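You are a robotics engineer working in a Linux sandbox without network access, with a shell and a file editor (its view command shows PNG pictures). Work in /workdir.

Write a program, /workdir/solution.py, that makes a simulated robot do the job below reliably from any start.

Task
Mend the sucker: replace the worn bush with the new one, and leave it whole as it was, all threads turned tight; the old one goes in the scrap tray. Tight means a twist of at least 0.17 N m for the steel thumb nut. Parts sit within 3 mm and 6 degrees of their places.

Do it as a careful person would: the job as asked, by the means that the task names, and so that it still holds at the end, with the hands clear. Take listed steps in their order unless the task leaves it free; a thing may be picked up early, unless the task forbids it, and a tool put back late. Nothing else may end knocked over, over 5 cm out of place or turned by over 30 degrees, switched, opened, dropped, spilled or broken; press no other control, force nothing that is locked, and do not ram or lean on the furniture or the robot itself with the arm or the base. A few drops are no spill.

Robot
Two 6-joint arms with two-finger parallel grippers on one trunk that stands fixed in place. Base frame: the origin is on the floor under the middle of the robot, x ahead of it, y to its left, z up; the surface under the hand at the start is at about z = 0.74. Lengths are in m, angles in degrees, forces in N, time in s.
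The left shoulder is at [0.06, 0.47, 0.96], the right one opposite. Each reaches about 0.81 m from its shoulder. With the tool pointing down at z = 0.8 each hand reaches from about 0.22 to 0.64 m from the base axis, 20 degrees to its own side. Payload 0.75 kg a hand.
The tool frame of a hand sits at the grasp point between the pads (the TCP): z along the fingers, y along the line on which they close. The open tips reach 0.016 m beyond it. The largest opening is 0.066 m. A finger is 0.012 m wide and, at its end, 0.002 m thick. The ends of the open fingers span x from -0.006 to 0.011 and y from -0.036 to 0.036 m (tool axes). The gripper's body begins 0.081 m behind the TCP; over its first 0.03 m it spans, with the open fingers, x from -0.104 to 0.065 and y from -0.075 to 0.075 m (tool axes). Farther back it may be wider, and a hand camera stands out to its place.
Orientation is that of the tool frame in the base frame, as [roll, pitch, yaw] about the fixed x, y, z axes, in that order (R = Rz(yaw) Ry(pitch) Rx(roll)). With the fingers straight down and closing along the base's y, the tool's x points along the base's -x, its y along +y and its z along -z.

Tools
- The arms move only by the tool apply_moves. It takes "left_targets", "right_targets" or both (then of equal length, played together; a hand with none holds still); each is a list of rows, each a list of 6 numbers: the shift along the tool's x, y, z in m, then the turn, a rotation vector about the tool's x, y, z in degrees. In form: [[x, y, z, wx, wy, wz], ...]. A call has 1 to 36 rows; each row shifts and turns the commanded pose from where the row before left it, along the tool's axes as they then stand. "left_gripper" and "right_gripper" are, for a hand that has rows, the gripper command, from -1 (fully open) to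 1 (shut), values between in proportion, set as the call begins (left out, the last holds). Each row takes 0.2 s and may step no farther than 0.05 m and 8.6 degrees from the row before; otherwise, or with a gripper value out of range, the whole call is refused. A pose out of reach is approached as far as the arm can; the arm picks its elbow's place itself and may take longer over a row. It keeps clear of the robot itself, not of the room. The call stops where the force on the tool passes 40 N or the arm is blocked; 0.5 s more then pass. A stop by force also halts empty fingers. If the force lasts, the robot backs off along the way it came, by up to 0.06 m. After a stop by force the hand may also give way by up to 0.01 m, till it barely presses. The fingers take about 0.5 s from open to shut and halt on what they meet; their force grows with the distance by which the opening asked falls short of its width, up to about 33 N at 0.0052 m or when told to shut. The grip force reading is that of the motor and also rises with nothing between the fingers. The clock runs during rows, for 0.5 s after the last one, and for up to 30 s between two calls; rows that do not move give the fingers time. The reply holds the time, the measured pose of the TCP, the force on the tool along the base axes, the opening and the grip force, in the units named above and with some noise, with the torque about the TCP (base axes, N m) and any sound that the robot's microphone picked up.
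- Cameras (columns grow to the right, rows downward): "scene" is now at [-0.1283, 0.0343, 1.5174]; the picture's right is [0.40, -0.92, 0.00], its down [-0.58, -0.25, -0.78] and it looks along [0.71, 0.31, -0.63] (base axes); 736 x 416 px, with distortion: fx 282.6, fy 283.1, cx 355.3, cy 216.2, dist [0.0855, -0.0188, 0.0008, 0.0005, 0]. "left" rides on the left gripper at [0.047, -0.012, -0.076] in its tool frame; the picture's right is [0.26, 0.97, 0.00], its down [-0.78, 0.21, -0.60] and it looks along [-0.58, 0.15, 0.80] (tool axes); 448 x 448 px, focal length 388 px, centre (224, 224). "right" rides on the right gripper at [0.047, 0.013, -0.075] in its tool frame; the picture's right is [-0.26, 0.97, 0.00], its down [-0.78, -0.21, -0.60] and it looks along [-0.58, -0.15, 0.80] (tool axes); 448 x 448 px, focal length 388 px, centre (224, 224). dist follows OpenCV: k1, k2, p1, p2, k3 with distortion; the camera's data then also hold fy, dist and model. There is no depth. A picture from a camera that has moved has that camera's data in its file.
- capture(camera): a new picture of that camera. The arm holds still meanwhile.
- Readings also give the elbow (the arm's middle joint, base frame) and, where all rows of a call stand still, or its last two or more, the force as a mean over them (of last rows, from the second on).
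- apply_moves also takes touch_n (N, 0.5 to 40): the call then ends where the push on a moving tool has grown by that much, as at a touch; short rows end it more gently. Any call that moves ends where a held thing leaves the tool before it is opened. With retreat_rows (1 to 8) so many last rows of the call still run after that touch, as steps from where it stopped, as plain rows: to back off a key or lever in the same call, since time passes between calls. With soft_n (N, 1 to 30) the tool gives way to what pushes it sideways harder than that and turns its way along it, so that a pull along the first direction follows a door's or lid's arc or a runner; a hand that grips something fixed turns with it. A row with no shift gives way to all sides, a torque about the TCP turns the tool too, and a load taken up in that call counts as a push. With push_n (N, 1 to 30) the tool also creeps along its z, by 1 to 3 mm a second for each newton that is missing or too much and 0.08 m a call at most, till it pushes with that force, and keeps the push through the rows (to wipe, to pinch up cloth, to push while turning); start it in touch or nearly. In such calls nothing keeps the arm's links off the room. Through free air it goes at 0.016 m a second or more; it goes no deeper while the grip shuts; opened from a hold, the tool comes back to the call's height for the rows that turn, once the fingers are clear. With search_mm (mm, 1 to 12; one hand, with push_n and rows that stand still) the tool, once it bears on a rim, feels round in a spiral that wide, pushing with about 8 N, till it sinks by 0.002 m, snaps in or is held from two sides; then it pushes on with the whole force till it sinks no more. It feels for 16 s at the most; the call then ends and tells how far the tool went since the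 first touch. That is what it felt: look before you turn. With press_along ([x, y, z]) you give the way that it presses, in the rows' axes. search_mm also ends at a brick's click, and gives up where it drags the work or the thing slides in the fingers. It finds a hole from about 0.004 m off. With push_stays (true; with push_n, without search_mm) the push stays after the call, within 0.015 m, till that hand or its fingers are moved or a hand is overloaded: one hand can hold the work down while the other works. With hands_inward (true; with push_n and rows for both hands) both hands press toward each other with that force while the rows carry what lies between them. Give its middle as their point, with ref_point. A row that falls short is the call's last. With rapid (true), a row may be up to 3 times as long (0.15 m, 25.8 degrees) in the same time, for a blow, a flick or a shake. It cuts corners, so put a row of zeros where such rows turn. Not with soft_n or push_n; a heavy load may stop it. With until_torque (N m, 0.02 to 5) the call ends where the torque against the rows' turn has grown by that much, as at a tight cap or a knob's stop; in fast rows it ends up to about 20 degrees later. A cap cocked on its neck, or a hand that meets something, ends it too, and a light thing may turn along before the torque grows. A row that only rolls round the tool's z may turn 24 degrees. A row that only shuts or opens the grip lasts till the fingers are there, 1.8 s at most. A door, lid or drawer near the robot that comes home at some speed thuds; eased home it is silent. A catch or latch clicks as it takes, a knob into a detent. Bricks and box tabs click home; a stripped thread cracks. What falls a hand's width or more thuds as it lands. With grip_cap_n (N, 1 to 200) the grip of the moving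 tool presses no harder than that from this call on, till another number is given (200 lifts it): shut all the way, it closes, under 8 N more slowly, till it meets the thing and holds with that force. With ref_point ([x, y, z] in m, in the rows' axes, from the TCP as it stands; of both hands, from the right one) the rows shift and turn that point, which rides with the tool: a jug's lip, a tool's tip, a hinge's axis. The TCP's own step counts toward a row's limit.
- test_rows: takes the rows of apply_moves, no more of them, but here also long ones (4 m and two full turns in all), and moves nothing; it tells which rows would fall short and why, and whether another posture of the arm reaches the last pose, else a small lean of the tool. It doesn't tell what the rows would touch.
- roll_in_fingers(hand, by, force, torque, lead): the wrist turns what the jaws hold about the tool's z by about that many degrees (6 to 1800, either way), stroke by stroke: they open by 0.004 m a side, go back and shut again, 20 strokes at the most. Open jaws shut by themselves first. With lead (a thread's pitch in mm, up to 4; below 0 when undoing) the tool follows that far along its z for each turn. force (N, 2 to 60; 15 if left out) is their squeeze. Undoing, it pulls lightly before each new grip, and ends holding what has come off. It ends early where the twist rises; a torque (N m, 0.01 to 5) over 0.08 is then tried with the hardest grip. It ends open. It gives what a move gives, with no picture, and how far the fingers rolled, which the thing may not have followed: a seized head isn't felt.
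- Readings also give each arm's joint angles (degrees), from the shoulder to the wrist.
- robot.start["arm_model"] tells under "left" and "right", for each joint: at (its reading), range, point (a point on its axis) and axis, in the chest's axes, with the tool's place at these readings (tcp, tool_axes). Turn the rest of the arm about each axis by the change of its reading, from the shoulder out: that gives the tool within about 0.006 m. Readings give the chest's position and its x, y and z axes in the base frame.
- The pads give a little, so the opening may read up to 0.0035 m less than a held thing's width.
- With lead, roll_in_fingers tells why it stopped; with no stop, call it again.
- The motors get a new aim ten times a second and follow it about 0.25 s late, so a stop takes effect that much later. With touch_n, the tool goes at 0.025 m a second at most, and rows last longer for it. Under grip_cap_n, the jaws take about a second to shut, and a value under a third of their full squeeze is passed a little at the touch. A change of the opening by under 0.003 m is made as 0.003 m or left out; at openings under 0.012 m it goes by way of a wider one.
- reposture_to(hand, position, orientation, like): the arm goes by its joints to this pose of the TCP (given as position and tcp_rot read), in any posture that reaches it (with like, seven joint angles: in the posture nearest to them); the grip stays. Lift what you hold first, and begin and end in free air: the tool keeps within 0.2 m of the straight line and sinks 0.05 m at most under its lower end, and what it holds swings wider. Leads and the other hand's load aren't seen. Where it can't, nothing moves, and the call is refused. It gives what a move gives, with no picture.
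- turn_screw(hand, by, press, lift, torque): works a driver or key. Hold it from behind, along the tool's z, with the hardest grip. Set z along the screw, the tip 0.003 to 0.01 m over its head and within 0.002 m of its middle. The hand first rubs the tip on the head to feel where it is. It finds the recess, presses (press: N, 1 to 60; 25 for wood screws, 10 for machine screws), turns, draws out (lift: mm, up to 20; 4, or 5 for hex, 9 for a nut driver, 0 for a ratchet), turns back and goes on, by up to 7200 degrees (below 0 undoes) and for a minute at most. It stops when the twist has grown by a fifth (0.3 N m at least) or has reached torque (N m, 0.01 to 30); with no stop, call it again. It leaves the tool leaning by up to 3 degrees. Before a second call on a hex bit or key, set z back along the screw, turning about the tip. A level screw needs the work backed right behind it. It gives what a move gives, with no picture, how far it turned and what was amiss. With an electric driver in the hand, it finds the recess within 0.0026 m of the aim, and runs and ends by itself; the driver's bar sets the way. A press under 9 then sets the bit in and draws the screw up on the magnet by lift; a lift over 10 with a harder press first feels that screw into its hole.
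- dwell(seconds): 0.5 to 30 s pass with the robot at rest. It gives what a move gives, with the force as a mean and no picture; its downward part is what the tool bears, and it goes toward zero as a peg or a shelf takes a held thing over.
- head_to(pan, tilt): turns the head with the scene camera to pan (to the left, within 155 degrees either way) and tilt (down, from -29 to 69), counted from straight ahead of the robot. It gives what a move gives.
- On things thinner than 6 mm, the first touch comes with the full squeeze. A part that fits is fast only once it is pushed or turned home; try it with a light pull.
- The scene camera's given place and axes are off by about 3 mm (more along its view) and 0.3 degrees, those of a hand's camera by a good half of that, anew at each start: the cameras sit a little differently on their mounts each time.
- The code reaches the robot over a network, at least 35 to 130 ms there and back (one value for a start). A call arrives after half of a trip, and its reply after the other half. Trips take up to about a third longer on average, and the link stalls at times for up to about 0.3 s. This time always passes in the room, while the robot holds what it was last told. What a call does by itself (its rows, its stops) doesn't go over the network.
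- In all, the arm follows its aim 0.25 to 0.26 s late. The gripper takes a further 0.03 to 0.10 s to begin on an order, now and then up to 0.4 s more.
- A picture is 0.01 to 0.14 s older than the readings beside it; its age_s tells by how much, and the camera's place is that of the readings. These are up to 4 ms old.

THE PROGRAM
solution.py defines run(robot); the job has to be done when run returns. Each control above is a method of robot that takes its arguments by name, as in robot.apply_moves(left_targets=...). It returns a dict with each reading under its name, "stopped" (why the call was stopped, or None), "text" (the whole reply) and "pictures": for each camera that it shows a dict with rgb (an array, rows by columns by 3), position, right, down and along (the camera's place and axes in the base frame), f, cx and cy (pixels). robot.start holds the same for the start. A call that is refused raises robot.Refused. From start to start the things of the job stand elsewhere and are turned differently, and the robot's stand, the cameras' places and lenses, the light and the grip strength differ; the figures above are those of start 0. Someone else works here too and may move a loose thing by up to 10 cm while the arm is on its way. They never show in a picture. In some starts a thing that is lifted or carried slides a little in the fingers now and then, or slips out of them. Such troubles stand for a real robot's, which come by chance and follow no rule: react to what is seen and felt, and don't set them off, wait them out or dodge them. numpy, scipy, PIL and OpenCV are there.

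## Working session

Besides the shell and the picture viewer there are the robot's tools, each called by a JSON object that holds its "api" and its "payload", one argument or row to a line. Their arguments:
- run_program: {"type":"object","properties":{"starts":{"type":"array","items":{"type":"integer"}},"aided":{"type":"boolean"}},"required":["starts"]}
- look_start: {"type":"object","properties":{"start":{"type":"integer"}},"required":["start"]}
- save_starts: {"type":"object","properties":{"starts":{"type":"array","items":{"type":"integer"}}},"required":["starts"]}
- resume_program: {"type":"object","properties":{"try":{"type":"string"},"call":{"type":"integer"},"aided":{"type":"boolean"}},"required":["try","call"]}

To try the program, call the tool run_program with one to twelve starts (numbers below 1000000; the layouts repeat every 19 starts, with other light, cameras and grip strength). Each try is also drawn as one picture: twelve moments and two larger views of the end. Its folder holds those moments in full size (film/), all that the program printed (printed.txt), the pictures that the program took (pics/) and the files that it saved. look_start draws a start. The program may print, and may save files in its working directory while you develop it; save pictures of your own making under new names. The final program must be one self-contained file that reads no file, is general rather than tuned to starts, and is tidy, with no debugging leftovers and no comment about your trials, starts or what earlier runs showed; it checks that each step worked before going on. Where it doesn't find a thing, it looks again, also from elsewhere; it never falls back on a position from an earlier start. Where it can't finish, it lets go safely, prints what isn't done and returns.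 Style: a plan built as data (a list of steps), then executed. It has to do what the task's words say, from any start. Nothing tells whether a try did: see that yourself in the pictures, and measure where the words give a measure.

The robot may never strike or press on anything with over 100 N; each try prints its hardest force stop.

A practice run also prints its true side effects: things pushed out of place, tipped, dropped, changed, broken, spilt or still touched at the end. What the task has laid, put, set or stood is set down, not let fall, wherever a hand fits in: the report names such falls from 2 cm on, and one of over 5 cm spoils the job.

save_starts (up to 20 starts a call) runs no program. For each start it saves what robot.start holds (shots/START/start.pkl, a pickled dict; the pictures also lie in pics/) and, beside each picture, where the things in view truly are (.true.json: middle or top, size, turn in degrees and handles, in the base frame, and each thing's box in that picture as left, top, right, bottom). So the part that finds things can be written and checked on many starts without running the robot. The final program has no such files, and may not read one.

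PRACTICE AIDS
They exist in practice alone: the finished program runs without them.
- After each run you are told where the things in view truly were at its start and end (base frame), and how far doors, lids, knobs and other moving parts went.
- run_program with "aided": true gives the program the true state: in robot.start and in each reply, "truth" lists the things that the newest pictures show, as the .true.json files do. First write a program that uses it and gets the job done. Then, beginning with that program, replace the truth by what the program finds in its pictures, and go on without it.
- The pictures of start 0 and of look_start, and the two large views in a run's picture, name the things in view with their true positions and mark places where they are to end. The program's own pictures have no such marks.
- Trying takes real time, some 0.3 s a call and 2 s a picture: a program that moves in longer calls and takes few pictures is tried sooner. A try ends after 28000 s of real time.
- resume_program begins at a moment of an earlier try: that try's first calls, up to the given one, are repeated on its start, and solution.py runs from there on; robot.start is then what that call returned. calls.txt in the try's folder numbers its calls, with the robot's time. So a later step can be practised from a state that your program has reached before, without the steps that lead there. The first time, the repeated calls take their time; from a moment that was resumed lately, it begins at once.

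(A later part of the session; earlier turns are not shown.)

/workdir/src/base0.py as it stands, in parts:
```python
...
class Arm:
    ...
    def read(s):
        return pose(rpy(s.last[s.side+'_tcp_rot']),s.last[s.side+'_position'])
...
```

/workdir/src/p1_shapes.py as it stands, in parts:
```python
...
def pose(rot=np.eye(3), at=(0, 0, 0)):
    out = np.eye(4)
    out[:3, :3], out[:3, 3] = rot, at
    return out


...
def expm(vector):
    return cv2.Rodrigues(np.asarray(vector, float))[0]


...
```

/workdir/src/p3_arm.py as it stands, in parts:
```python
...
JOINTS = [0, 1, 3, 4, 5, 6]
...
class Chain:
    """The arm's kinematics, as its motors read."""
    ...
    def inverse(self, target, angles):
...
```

```bash
cd /workdir; cat runs/008*/printed.txt | cut -c1-260
```

```text
mount True [-0.   0.8  0.7]
  sight 0.66 1082 corr [-3.1  1.6 -0.1] [-2.6  2.1  2. ]
  sight 0.66 1140 corr [ 0.4  0.6 -0.5] [-0.1 -0.   0.1]
  sight 0.57 654 corr [0.1 0.3 0.5] [-0.1  0.1 -0. ]
  sight 0.55 668 corr [ 0.1  0.2 -0.1] [0.  0.  0.1]
settled True 11: tip [  1.    1.7 110.2] lag [-0.   0.3 -5.5] w 48.1 g 0.1 F [1.5, 0.7, -3.3] Tz 0.0  
gripped: tip [  0.3   1.2 110.4] lag [-0.8  0.4 -5.3] w 29.7 g 33.1 F [-1.0, 0.9, 0.8] Tz 0.04  
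  sight 0.48 560 corr [ 0.1 -0.3 -0.3] [ 0.1 -0.  -0. ]
  held 0.6 80 moved [0.1 0.1 1.8] [-0.2 -0.6  0. ]
pull: tip [  0.9   0.8 111.7] lag [-0.7 -0.  -8.7] w 29.7 g 32.8 F [-2.8, 2.1, -2.8] Tz -0.04  
pull: tip [  0.7   0.8 113.1] lag [ -0.8   0.2 -12.3] w 29.7 g 33.3 F [2.7, 0.4, -9.1] Tz -0.06  
     true sucker piston [ 1. -1. 67.] foot 21 yaw -45.0 tilt 0
     true red sucker cup [  0.  -1. 112.] foot 104 yaw -45.0 tilt 0
pull: tip [  0.8   0.3 116. ] lag [ -1.   -0.2 -14.4] w 29.7 g 33.3 F [4.4, -3.1, -10.4] Tz -0.07  
pull: tip [  0.5   0.2 118.3] lag [ -1.2  -0.  -17. ] w 29.7 g 33.3 F [5.2, -2.3, -14.3] Tz -0.1  
     true sucker piston [ 0. -1. 72.] foot 26 yaw -45.0 tilt 1
     true red sucker cup [  0.  -1. 117.] foot 109 yaw -45.0 tilt 1
pull: tip [ -0.5  -0.4 125.9] lag [ -2.3   0.4 -14.4] w 29.7 g 33.3 F [2.9, -2.5, -8.5] Tz 0.04  heard: pop
pull: tip [ -1.7  -0.5 131.3] lag [ -3.2   1.2 -14. ] w 29.7 g 32.2 F [-1.0, -0.5, -7.1] Tz -0.09  
     true sucker piston [-1. -1. 72.] foot 25 yaw -45.0 tilt 1
     true red sucker cup [ -2.  -2. 130.] foot 122 yaw -46.0 tilt 1
pull: tip [ -1.4  -0.8 136.4] lag [ -3.1   0.9 -13.9] w 29.7 g 33.1 F [0.2, 0.6, -8.4] Tz -0.07  
pull: tip [ -1.6  -0.6 140.4] lag [ -3.1   1.2 -14.9] w 29.7 g 33.0 F [-0.1, -0.2, -7.8] Tz -0.07  
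     true sucker piston [-1. -1. 72.] foot 25 yaw -45.0 tilt 1
     true red sucker cup [ -2.  -2. 140.] foot 131 yaw -46.0 tilt 1
pull: tip [ -1.4  -0.7 146. ] lag [ -3.    1.  -14.3] w 29.7 g 33.1 F [-0.6, -0.5, -8.1] Tz -0.03  
pull: tip [ -1.3  -0.7 150.7] lag [ -2.9   1.  -14.6] w 29.7 g 33.3 F [0.2, -0.2, -8.9] Tz -0.09  
     true sucker piston [-1. -1. 72.] foot 25 yaw -45.0 tilt 1
     true red sucker cup [ -2.  -2. 150.] foot 141 yaw -46.0 tilt 1
pull: tip [ -1.1  -1.  155.3] lag [ -2.9   0.8 -15. ] w 29.7 g 33.0 F [1.1, -0.6, -7.5] Tz -0.09  
pull: tip [ -0.3  -0.7 160.6] lag [ -2.1   0.5 -14.7] w 29.7 g 32.6 F [0.2, -0.7, -6.7] Tz -0.07  
     true sucker piston [-1. -1. 72.] foot 25 yaw -45.0 tilt 1
     true red sucker cup [ -1.  -2. 160.] foot 151 yaw -46.0 tilt 1
  sight 0.49 671 corr [-0.4  0.1  0.2] [-0. -0. -0.]
  held 0.56 80 moved [ 0.4 -0.   0.1] [-0.4  1.6  0. ]
  sight 0.57 349 corr [ 0.2  0.4 -0.3] [-0.2  0.  -0.1]
  held 0.55 80 moved [ 0.  0. -0.] [ 0.  -0.1 -0. ]
down: tip [-68.9 -97.2   9.5] lag [ 3.9 -2.2  9. ] w 29.7 g 33.0 F [-1.6, 0.6, 16.0] Tz 0.14  
  sight 0.6 622 corr [0.3 0.2 0.2] [-0.1  0.2  0. ]
     true red sucker cup [-69. -99.   8.] foot 0 yaw -45.0 tilt 0
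  sight 0.42 672 corr [-0.1 -0.8  0.3] [0.4 0.  0.1]
  sight 0.4 669 corr [-0.1  0.4 -0.2] [ 0. -0. -0.]
settled False 30: tip [ 0.4  1.5 92. ] lag [-3.3 -1.3 -4.5] w 34.6 g 0.1 F [-0.6, -0.7, -0.1] Tz -0.04  
gripped: tip [ 0.5  1.6 92. ] lag [-3.2 -1.3 -4.5] w 16.5 g 32.8 F [0.1, 0.0, -0.7] Tz 0.01  
  sight 0.46 601 corr [0.1 0.1 0. ] [-0. -0. -0.]
  held 0.36 55 moved [3.  0.9 2.5] [ 0.6  1.5 -0. ]
pull: tip [ 0.3  1.6 93.7] lag [ -3.3  -1.2 -12.9] w 16.5 g 32.6 F [1.0, 0.4, -7.0] Tz -0.06  
pull: tip [  0.1   1.5 102.6] lag [ -3.4  -1.  -14. ] w 16.5 g 33.1 F [0.9, -0.8, -7.5] Tz -0.04  
pull: tip [ -0.1   1.7 111.5] lag [ -3.3  -0.6 -15.1] w 16.5 g 32.7 F [2.0, -1.8, -8.8] Tz -0.08  
pull: tip [ -1.4   1.1 122.1] lag [ -4.5   0.1 -14.4] w 16.5 g 32.4 F [0.6, -0.4, -7.9] Tz -0.07  
  sight 0.48 676 corr [ 0.2 -0.3 -0.2] [-0.  0. -0.]
  held 0.37 70 moved [-1.  -0.3  2.2] [2.6 2.7 0. ]
     true sucker piston [-1. -1. 72.] foot 25 yaw -45.0 tilt 1
     true white spacer ring [ -2.  -2. 132.] foot 125 yaw -45.0 tilt 1
  sight 0.7 196 corr [-0.   0.4 -0.6] [-0.1 -0.   0.1]
  held 0.4 67 moved [-0.4 -0.   0.6] [0.5 0.7 0. ]
down: tip [ -7.7 -98.6   6.3] lag [ 4.1 -2.7 13.7] w 16.5 g 33.2 F [-3.9, 2.5, 24.3] Tz 0.14  
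  sight 0.71 481 corr [ 0.2 -0.1  0.1] [-0.1  0.1 -0.1]
     true white spacer ring [  -8. -103.    6.] foot 0 yaw -49.0 tilt 0
  sight 0.57 598 corr [-0.6 -0.   0.3] [-0.   0.1 -0. ]
  sight 0.54 514 corr [-0.2 -0.  -0.2] [-0. -0. -0.]
settled True 15: tip [-44.9   0.   75.7] lag [10.  12.   9.8] w 38.3 g 0.0 F [-7.6, 9.3, 10.9] Tz 0.14  
     true steel thumb nut [-45.  -1.  74.] foot 68 yaw -45.0 tilt 0
     true steel thumb nut [45.  0. 74.] foot 68 yaw -45.0 tilt 0
roll: tip [-43.4   1.8  54.3] lag [0. 0. 0.] w 47.5 g 18.2 F [-7.1, 4.1, 0.7] Tz -0.06 the grip shut on nothing fingers rolled: -89.0 | strokes: 4 | stopped: the grip shut on nothing
     true steel thumb nut [-45.  -1.  74.] foot 68 yaw 12.0 tilt 0
     true steel thumb nut [45.  0. 74.] foot 68 yaw -45.0 tilt 0
roll: tip [-43.4   1.8  54.3] lag [0. 0. 0.] w 47.5 g 20.0 F [0.8, -0.2, 3.6] Tz -0.14 the jaws are shut, and hold nothing fingers rolled: 0.0 | strokes: 0 | stopped: the jaws are shut, and hold nothing
     true steel thumb nut [-45.  -1.  74.] foot 68 yaw 12.0 tilt 0
     true steel thumb nut [45.  0. 74.] foot 68 yaw -45.0 tilt 0
roll: tip [-43.4   1.8  54.3] lag [0. 0. 0.] w 47.5 g 19.5 F [-5.0, 1.1, 2.0] Tz -0.06 the jaws are shut, and hold nothing fingers rolled: 0.0 | strokes: 0 | stopped: the jaws are shut, and hold nothing
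     true steel thumb nut [-45.  -1.  74.] foot 68 yaw 12.0 tilt 0
     true steel thumb nut [45.  0. 74.] foot 68 yaw -45.0 tilt 0
roll: tip [-43.4   1.8  54.3] lag [0. 0. 0.] w 47.5 g 20.5 F [-3.9, 1.4, 2.8] Tz -0.19 the jaws are shut, and hold nothing fingers rolled: 0.0 | strokes: 0 | stopped: the jaws are shut, and hold nothing
     true steel thumb nut [-45.  -1.  74.] foot 68 yaw 12.0 tilt 0
     true steel thumb nut [45.  0. 74.] foot 68 yaw -45.0 tilt 0
roll: tip [-43.4   1.8  54.3] lag [0. 0. 0.] w 47.5 g 20.0 F [4.4, -3.0, 3.0] Tz -0.05 the jaws are shut, and hold nothing fingers rolled: 0.0 | strokes: 0 | stopped: the jaws are shut, and hold nothing
     true steel thumb nut [-45.  -1.  74.] foot 68 yaw 12.0 tilt 0
     true steel thumb nut [45.  0. 74.] foot 68 yaw -45.0 tilt 0
roll: tip [-43.4   1.8  54.2] lag [0. 0. 0.] w 47.5 g 19.9 F [3.8, -2.0, 3.8] Tz -0.08 the jaws are shut, and hold nothing fingers rolled: 0.0 | strokes: 0 | stopped: the jaws are shut, and hold nothing
     true steel thumb nut [-45.  -1.  74.] foot 68 yaw 12.0 tilt 0
     true steel thumb nut [45.  0. 74.] foot 68 yaw -45.0 tilt 0
roll: tip [-43.4   1.9  54.2] lag [0. 0. 0.] w 47.5 g 20.0 F [3.8, -2.5, 3.3] Tz -0.11 the jaws are shut, and hold nothing fingers rolled: 0.0 | strokes: 0 | stopped: the jaws are shut, and hold nothing
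     true steel thumb nut [-45.  -1.  74.] foot 68 yaw 12.0 tilt 0
     true steel thumb nut [45.  0. 74.] foot 68 yaw -45.0 tilt 0
roll: tip [-43.4   1.9  54.2] lag [0. 0. 0.] w 47.5 g 20.2 F [4.9, -2.1, 4.2] Tz -0.1 the jaws are shut, and hold nothing fingers rolled: 0.0 | strokes: 0 | stopped: the jaws are shut, and hold nothing
     true steel thumb nut [-45.  -1.  74.] foot 68 yaw 12.0 tilt 0
     true steel thumb nut [45.  0. 74.] foot 68 yaw -45.0 tilt 0
calls 159 pictures 32 real 236
```

```bash
cd /workdir; cat > dl.py <<'E'
import pickle,sys,glob
exec(open('src/p1_shapes.py').read());exec(open('src/p1b_parts.py').read());exec(open('src/p2_vision.py').read());exec(open('src/p3_arm.py').read())
np.set_printoptions(suppress=True,linewidth=200,precision=2)
def load(run): return pickle.load(open(glob.glob(f'runs/{run}_*/log.pkl')[0],'rb'))
def extra(reply): return ' | '.join(l for l in reply['text'].split('\n') if not l.startswith(('left_','right_','chest','head','clock','left joints','right joints')))
def rd(r,s='left'): return pose(Rotation.from_euler('xyz',r[s+'_tcp_rot'],degrees=True).as_matrix(),1000*np.array(r[s+'_position']))
def dump(run,a,b):
    D=load(run);c=rd(D['start']);ch=Chain(D['start'],'left')
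    for n,name,kw,r in D['log']:
        c0=c
        for row in kw.get('left_targets',[]): c=c@pose(expm(np.radians(row[3:])),1000*np.array(row[:3]))
        if a<=n<=b and 'left_position' in r:
            q=ch.inverse(rd(r),np.radians(r['left_joint angles'])[JOINTS])
            print(n,name[:5],len(kw.get('left_targets',[])),'dcmd',np.round(c[:3,3]-c0[:3,3],1),'read',rd(r)[:3,3],'lag',np.round(np.degrees(q-ch.inverse(c,q)),1),'F',r['left_ft_force'],r['left_gripper_width'],extra(r)[:150])
def picture(D,n):
    p=[p for k,c,p in D['pics'] if k==n][0]
    return {**p,'rgb':cv2.imdecode(p['rgb'],1)}
E
python3 -c "
exec(open('dl.py').read());dump('008',108,145)"
```

```text
108 apply 1 dcmd [ 0.  0. -2.] read [431.4 183.5 759.2] lag [ 0.  -1.6 -0.3 -0.1  0.9 -0.1] F [-3.9, 2.5, 24.3] 0.0165 
109 apply 3 dcmd [0. 0. 0.] read [432.9 177.1 760.3] lag [ 0.5 -1.4 -0.7 -0.6  0.2  0.6] F [-3.8, 1.1, 16.5] 0.0321 
110 apply 5 dcmd [-0. -0. 50.] read [426.  185.3 787.5] lag [ 0.3  1.2 -0.4 -0.3  0.   0.2] F [6.6, -6.5, -7.5] 0.0324 
112 apply 17 dcmd [51.4 97.5 55.5] read [481.5 282.4 855.3] lag [-0.  -0.1 -0.8  0.   0.5 -0.2] F [3.4, -1.8, 5.3] 0.0394 
114 apply 3 dcmd [  0.3  -0.2 -21.3] read [482.2 281.7 838.7] lag [ 0.  -0.7 -0.8  0.   0.7 -0.1] F [1.4, 0.3, 11.6] 0.0389 
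115 apply 1 dcmd [-2.8  2.7 -8.3] read [481.1 283.4 833.6] lag [ 0.  -1.  -0.9  0.1  0.7 -0.4] F [-1.3, 0.7, 14.6] 0.0386 
116 apply 1 dcmd [-1.9  1.2 -4.2] read [480.4 284.1 831.6] lag [-0.  -1.3 -0.9  0.2  0.6 -0.7] F [-1.8, 1.0, 17.9] 0.0386 
117 apply 1 dcmd [-1.4  0.6 -2.6] read [478.9 288.3 824. ] lag [-0.4 -0.8 -0.6  0.3  0.2 -0.5] F [1.8, 0.2, 12.2] 0.0392 
118 apply 1 dcmd [-0.1 -2.7  3.5] read [478.9 288.4 824. ] lag [-0.8 -0.5 -0.4  0.4 -0.1 -0.4] F [-3.8, 3.7, 8.9] 0.0392 
119 apply 1 dcmd [-0.1 -2.8  3.5] read [478.8 288.2 824.2] lag [-1.  -0.2 -0.2 -0.  -0.4  0.5] F [-0.4, 3.2, 3.8] 0.0392 
120 apply 1 dcmd [ 0.  -2.8  3.4] read [476.7 287.9 824.3] lag [-1.1  0.2 -0.1 -0.2  0.1  0.7] F [-4.9, 5.6, -0.7] 0.0394 
121 apply 1 dcmd [ 1.8 -2.5  3.3] read [475.9 287.5 824.3] lag [-1.2  0.4  0.1 -0.2  0.3  0.7] F [-6.7, 6.9, -1.7] 0.0389 
122 apply 1 dcmd [ 2.5 -2.1  3.3] read [476.1 287.3 824.3] lag [-1.2  0.7  0.3 -0.2  0.6  0.4] F [-5.1, 6.2, -3.1] 0.0389 
123 apply 1 dcmd [ 2.3 -2.   3.3] read [477.1 287.1 824.9] lag [-1.3  1.   0.5 -0.2  0.8  0.3] F [-9.1, 7.5, -4.7] 0.0386 
124 apply 1 dcmd [ 1.5 -1.8  2.8] read [477.6 287.  825. ] lag [-1.4  1.3  0.5 -0.4  0.9  0.1] F [-8.0, 7.9, -6.5] 0.0383 
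125 apply 1 dcmd [ 1.1 -1.8  2.7] read [478.6 286.4 825.1] lag [-1.5  1.6  0.6 -0.5  0.8 -0.1] F [-2.0, 5.6, -7.4] 0.0381 
126 apply 1 dcmd [ 0.2 -1.3  2.7] read [479.6 285.3 828.5] lag [-1.6  1.5  0.5 -0.5  0.8  0.2] F [-0.7, 5.5, -7.6] 0.0386 
128 apply 1 dcmd [-0.5 -0.4 -1.5] read [480.1 284.4 828.8] lag [-1.6  1.4  0.4 -0.5  0.9  0.4] F [0.7, 4.2, -4.9] 0.0383 
129 apply 1 dcmd [-1.   0.4 -1.8] read [480.5 284.2 828.8] lag [-1.6  1.2  0.2 -0.5  0.8  0.5] F [5.9, 1.0, -4.2] 0.0381 
130 apply 1 dcmd [-1.3  0.5 -1.8] read [480.5 284.2 828.8] lag [-1.6  1.1  0.1 -0.5  0.7  0.6] F [4.9, 1.7, -2.2] 0.0381 
131 apply 1 dcmd [-1.3  0.5 -1.8] read [480.4 284.2 828.8] lag [-1.6  0.9  0.  -0.6  0.5  0.8] F [1.3, 5.2, -1.9] 0.0383 
132 apply 1 dcmd [-1.2  0.5 -1.8] read [480.2 284.4 828.8] lag [-1.6  0.7 -0.  -0.6  0.4  0.9] F [1.8, 3.4, -1.5] 0.0386 
133 apply 1 dcmd [-1.1  0.4 -1.8] read [480.1 284.3 828.8] lag [-1.7  0.5 -0.1 -0.3  0.3  0.5] F [-0.5, 4.2, -1.9] 0.0386 
134 apply 1 dcmd [-1.   0.5 -1.8] read [480.2 284.3 828.9] lag [-1.7  0.3 -0.1 -0.4  0.2  0.7] F [-3.4, 6.8, 2.2] 0.0386 
135 apply 1 dcmd [-1.1  0.4 -1.9] read [480.2 284.3 828.9] lag [-1.7  0.1 -0.2 -0.4  0.1  0.7] F [-2.0, 6.4, 3.2] 0.0386 
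136 apply 1 dcmd [-1.1  0.4 -1.9] read [480.2 284.2 828.9] lag [-1.7 -0.1 -0.3 -0.4  0.   0.7] F [-1.2, 5.3, 3.5] 0.0383 
137 apply 1 dcmd [-1.1  0.5 -1.9] read [480.  284.3 828.9] lag [-1.7 -0.3 -0.3 -0.4 -0.1  0.6] F [-0.5, 5.1, 5.1] 0.0386 
138 apply 1 dcmd [-0.9  0.4 -1.9] read [480.  284.3 828.8] lag [-1.7 -0.5 -0.3 -0.4 -0.2  0.6] F [4.7, 2.5, 8.6] 0.0386 
139 apply 1 dcmd [-0.9  0.4 -1.8] read [479.3 285.  828.5] lag [-1.7 -0.7 -0.3 -0.4 -0.1  0.7] F [-4.6, 6.6, 6.1] 0.0389 
140 apply 1 dcmd [-0.3 -0.1 -1.5] read [479.2 284.9 828.4] lag [-1.8 -0.9 -0.3 -0.3  0.1  0.6] F [-2.3, 5.0, 9.0] 0.0386 
141 apply 1 dcmd [-0.2 -0.  -1.5] read [479.1 285.  828.1] lag [-1.8 -1.  -0.4 -0.4  0.2  0.6] F [-1.4, 5.1, 9.9] 0.0386 
142 apply 1 dcmd [-0.1 -0.1 -1.2] read [479.  284.8 827.2] lag [-1.8 -1.  -0.4 -0.4  0.3  0.7] F [-7.6, 9.3, 10.9] 0.0383 
144 roll_ 0 dcmd [0. 0. 0.] read [481.  285.2 805.4] lag [ -2.4   2.1  -1.1   1.   -1.1 131.1] F [-7.1, 4.1, 0.7] 0.0475 fingers rolled: -89.0 | strokes: 4 | stopped: the grip shut on nothing
```

```bash
cd /workdir && ls && cat build.sh && wc -l src/*.py
```

```text
ba.py
build.sh
dl.py
mont.py
pics
runs
shots
solution.py
src
start0
t1.py
t2.py
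t3.py
t4.py
v
#!/bin/bash
cd /workdir
cat src/p1_shapes.py src/p1b_parts.py src/p2_vision.py src/p3_arm.py "$@" > solution.py
   60 src/base0.py
   35 src/dev.py
   22 src/e1.py
   43 src/e2.py
  180 src/p1_shapes.py
   44 src/p1b_parts.py
  166 src/p2_vision.py
  230 src/p3_arm.py
  136 src/vis0.py
   26 src/x1.py
   83 src/x_job0.py
 1025 total
```

```bash
cd /workdir && cat src/p1_shapes.py src/p1b_parts.py
```

```text
"""Mend the sucker: strip it, swap the worn bush for the new one, and build it up again.

Lengths are in mm. The arm's readings are corrected by fitting edge models of the sucker and its
parts to the hand camera's pictures; contact is told by the hand falling behind its command.
"""
import cv2
import numpy as np
from scipy.spatial.transform import Rotation

TABLE = 740.0
UP = np.array([0.0, 0.0, 1.0])


class Trouble(Exception):
    """A step could not be done."""


# ---------------------------------------------------------------- poses

def pose(rot=np.eye(3), at=(0, 0, 0)):
    out = np.eye(4)
    out[:3, :3], out[:3, 3] = rot, at
    return out


def shift(x=0.0, y=0.0, z=0.0):
    return pose(at=(x, y, z))


def expm(vector):
    return cv2.Rodrigues(np.asarray(vector, float))[0]


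def logm(rot):
    return Rotation.from_matrix(rot).as_rotvec()


def yawed(degrees, at=(0, 0, 0)):
    return pose(expm(UP * np.radians(degrees)), at)


def yaw_of(frame):
    return np.degrees(np.arctan2(frame[1, 0], frame[0, 0]))


def wrap(degrees, period=360):
    return (degrees + period / 2) % period - period / 2


def inv(frame):
    return pose(frame[:3, :3].T, -frame[:3, :3].T @ frame[:3, 3])


def apply(frame, points):
    return points @ frame[:3, :3].T + frame[:3, 3]


def twist(step, about):
    """The motion by step (shift, rotation vector) about a point."""
    rot = expm(step[3:])
    return pose(rot, about - rot @ about + step[:3])


def nudged(frame, step):
    """The frame moved by step (shift, rotation vector in world axes) about its own origin."""
    return pose(expm(step[3:]) @ frame[:3, :3], frame[:3, 3] + step[:3])


def gap(to, start):
    """The step that takes start to `to`, as nudged uses it."""
    return np.r_[to[:3, 3] - start[:3, 3], logm(to[:3, :3] @ start[:3, :3].T)]


def leaning(lean):
    """Tool axes with the fingers down and leaning by so many degrees toward +x, camera behind."""
    return expm([0, -np.radians(lean), 0]) @ np.diag([-1.0, 1.0, -1.0])


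def cross_matrix(v):
    return np.cross(np.eye(3), v)


# ---------------------------------------------------------------- shapes
# A shape tells which points are inside it, and lists its edges as rows (point, direction).

def circle(x, z, radius, step=1.5):
    a = np.linspace(0, 2 * np.pi, max(14, int(2 * np.pi * radius / step)), endpoint=False)
    return np.c_[x + radius * np.cos(a), radius * np.sin(a), 0 * a + z, -np.sin(a), np.cos(a), 0 * a]


def line(a, b, step=2.5):
    a, b = np.array(a, float), np.array(b, float)
    length = np.linalg.norm(b - a)
    n = max(2, int(length / step))
    return np.c_[a + np.outer((np.arange(n) + 0.5) / n, b - a), np.tile((b - a) / length, (n, 1))]


class Round:
    """A turned shape: (radius, height) from the foot up, with a bore, standing at x."""

    def __init__(self, profile, bore=0.0, x=0.0, mouth=None):
        self.r, self.z = np.array(profile, float).T
        self.bore, self.x = bore, x
        self.mouth = self.z[-1] if mouth is None else mouth

    def inside(self, points, margin=0.25):
        r, z = np.hypot(points[..., 0] - self.x, points[..., 1]), points[..., 2]
        outer = np.minimum(np.interp(z - margin, self.z, self.r), np.interp(z + margin, self.z, self.r))
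        inner = self.bore + margin if self.bore else -1
        if self.mouth < self.z[-1]:
            inner = np.interp(z + margin, [self.mouth, self.z[-1]], [inner, self.r[-1] - 1])
        return (z > self.z[0] + margin) & (z < self.z[-1] - margin) & (r < outer - margin) & (r > inner)

    def edges(self, eye):
        out = [circle(self.x, z, r) for r, z in zip(self.r, self.z)]
        if self.bore:
            out.append(circle(self.x, self.mouth, self.bore, 1.0))
        away, bearing = np.hypot(eye[0] - self.x, eye[1]), np.arctan2(eye[1], eye[0] - self.x)
        for r0, r1, z0, z1 in zip(self.r, self.r[1:], self.z, self.z[1:]):
            if z1 - z0 < 1.5:
                continue
            k = (r0 + (r1 - r0) * (eye[2] - z0) / (z1 - z0)) / away
            if abs(k) < 0.98:
                for a in (bearing + np.arccos(k), bearing - np.arccos(k)):
                    c, s = np.cos(a), np.sin(a)
                    out.append(line([self.x + r0 * c, r0 * s, z0], [self.x + r1 * c, r1 * s, z1], 1.2))
        return out


class Block:
    """A box about the z axis, with upright holes (x, radius)."""

    def __init__(self, half_x, half_y, foot, top, holes=()):
        self.low, self.high = np.array([-half_x, -half_y, foot]), np.array([half_x, half_y, top])
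        self.holes = holes

    def inside(self, points, margin=0.25):
        out = ((points > self.low + margin) & (points < self.high - margin)).all(-1)
        for x, radius in self.holes:
            out &= np.hypot(points[..., 0] - x, points[..., 1]) > radius + margin
        return out

    def edges(self, eye):
        (x0, y0, foot), (x1, y1, top) = self.low, self.high
        corners = [(x0, y0), (x1, y0), (x1, y1), (x0, y1)]
        out = [circle(x, top, radius, 1.0) for x, radius in self.holes]
        for p, q in zip(corners, corners[1:] + corners[:1]):
            out += [line([*p, foot], [*q, foot]), line([*p, top], [*q, top]), line([*p, foot], [*p, top])]
        return out


class Outline:
    """Bare edges, given by their ends; they hide nothing."""

    def __init__(self, lines, step=2.0):
        self.lines = [line(a, b, step) for a, b in lines]

    def inside(self, points):
        return np.zeros(points.shape[:-1], bool)

    def edges(self, eye):
        return self.lines


def loop(corners):
    return Outline(zip(corners, corners[1:] + corners[:1]))


def finger_corners(width, side, back=-55.0):
    """Corners of one finger in the tool frame: four at its tip, four farther back."""
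    tip = np.array([[7.6, 0, 16], [7.6, 3.6, 16], [-1.8, 0, 16], [-1.8, 3.6, 16]])
    root = np.array([[15.1, 3.5, -20], [15.1, 18.5, -20], [-14.7, 3.5, -20], [-14.7, 18.5, -20]])
    corners = np.vstack([tip, tip + (root - tip) * (16 - back) / 36])
    return (corners + [0, width / 2, 0]) * [1, side, 1]


def finger_outline(width):
    both = [finger_corners(width, side, -20.0) for side in (-1, 1)]
    return Outline([(c[i], c[j]) for c in both for i, j in ((1, 5), (2, 6), (0, 2))], 1.0)


# ---------------------------------------------------------------- the sucker and its parts
# The sucker's frame: on the bench under the piston, x along the cover plate, the label facing -y.
# A part's frame: at the middle of its foot.

STUD_X, STUD_TOP, PISTON_TOP = 45.0, 78.0, 109.0
BODY = [Block(59.8, 24, 16.7, 50, [(0, 12.5)]), Block(64.2, 27.2, 0, 16.7), Block(86.5, 11.5, 0, 6.2),
        loop([(-35, -24.1, 23), (35, -24.1, 23), (35, -24.1, 43), (-35, -24.1, 43)]),
        Round([(6.1, 30), (6.1, 85.5), (5, 85.6), (5, 99), (3.5, 99.1), (3.5, PISTON_TOP)])]
BODY += [Round([(6, 50), (6, 60.4), (3, 60.5), (3, STUD_TOP)], x=x) for x in (-STUD_X, STUD_X)]
CUP = [Round([(9.3, 0), (9.3, 11), (16, 16.3)], 3.6, mouth=11.0)]
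RING = [Round([(9.15, 0), (9.15, 13.4)], 5.3)]
NUT = [Round([(11.8, 0), (11.8, 12.1)], 3.1)]
PLATE = [Block(58, 19, 0, 7.6, [(0, 10.5), (-STUD_X, 3.5), (STUD_X, 3.5)])]
BUSH = [Round([(12, 0), (12, 12), (16.5, 12.1), (16.5, 22), (9.7, 22.1), (9.7, 30)], 6.4)]


class Part:
    """A part: its shapes, its width and the height at which the pads take it, and its seat."""

    def __init__(self, name, shapes, width, grip_height, seat, half_size, height, period=0):
        self.name, self.shapes, self.width, self.grip_height = name, shapes, width, grip_height
        self.seat, self.half_size, self.height, self.period = seat, half_size, height, period
        self.middle = np.array([0, 0, height / 2])
        self.place = None
        self.seated = True

    def hold(self, lean, pad_x=2.0):
        """The part's pose in the tool frame when it is taken with the fingers leaning so."""
        rot = leaning(lean)
        return inv(pose(rot, UP * self.grip_height - rot @ [pad_x, 0, 12]))


def make_parts():
    parts = [Part("cup", CUP, 32, 11, shift(z=99), (16, 16), 16.3),
             Part("ring", RING, 18.3, 7, shift(z=85.5), (9.2, 9.2), 13.4),
             Part("first nut", NUT, 23.6, 7, shift(-STUD_X, 0, 68.1), (12, 12), 12.1),
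             Part("second nut", NUT, 23.6, 7, shift(STUD_X, 0, 68.1), (12, 12), 12.1),
             Part("plate", PLATE, 38, 5, shift(z=60.5), (58, 19), 7.6, period=180),
             Part("worn bush", BUSH, 33, 18, shift(z=38), (16.5, 16.5), 30),
             Part("new bush", BUSH, 33, 18, shift(z=38), (16.5, 16.5), 30)]
    parts[-1].seated = False
    return {part.name: part for part in parts}
```

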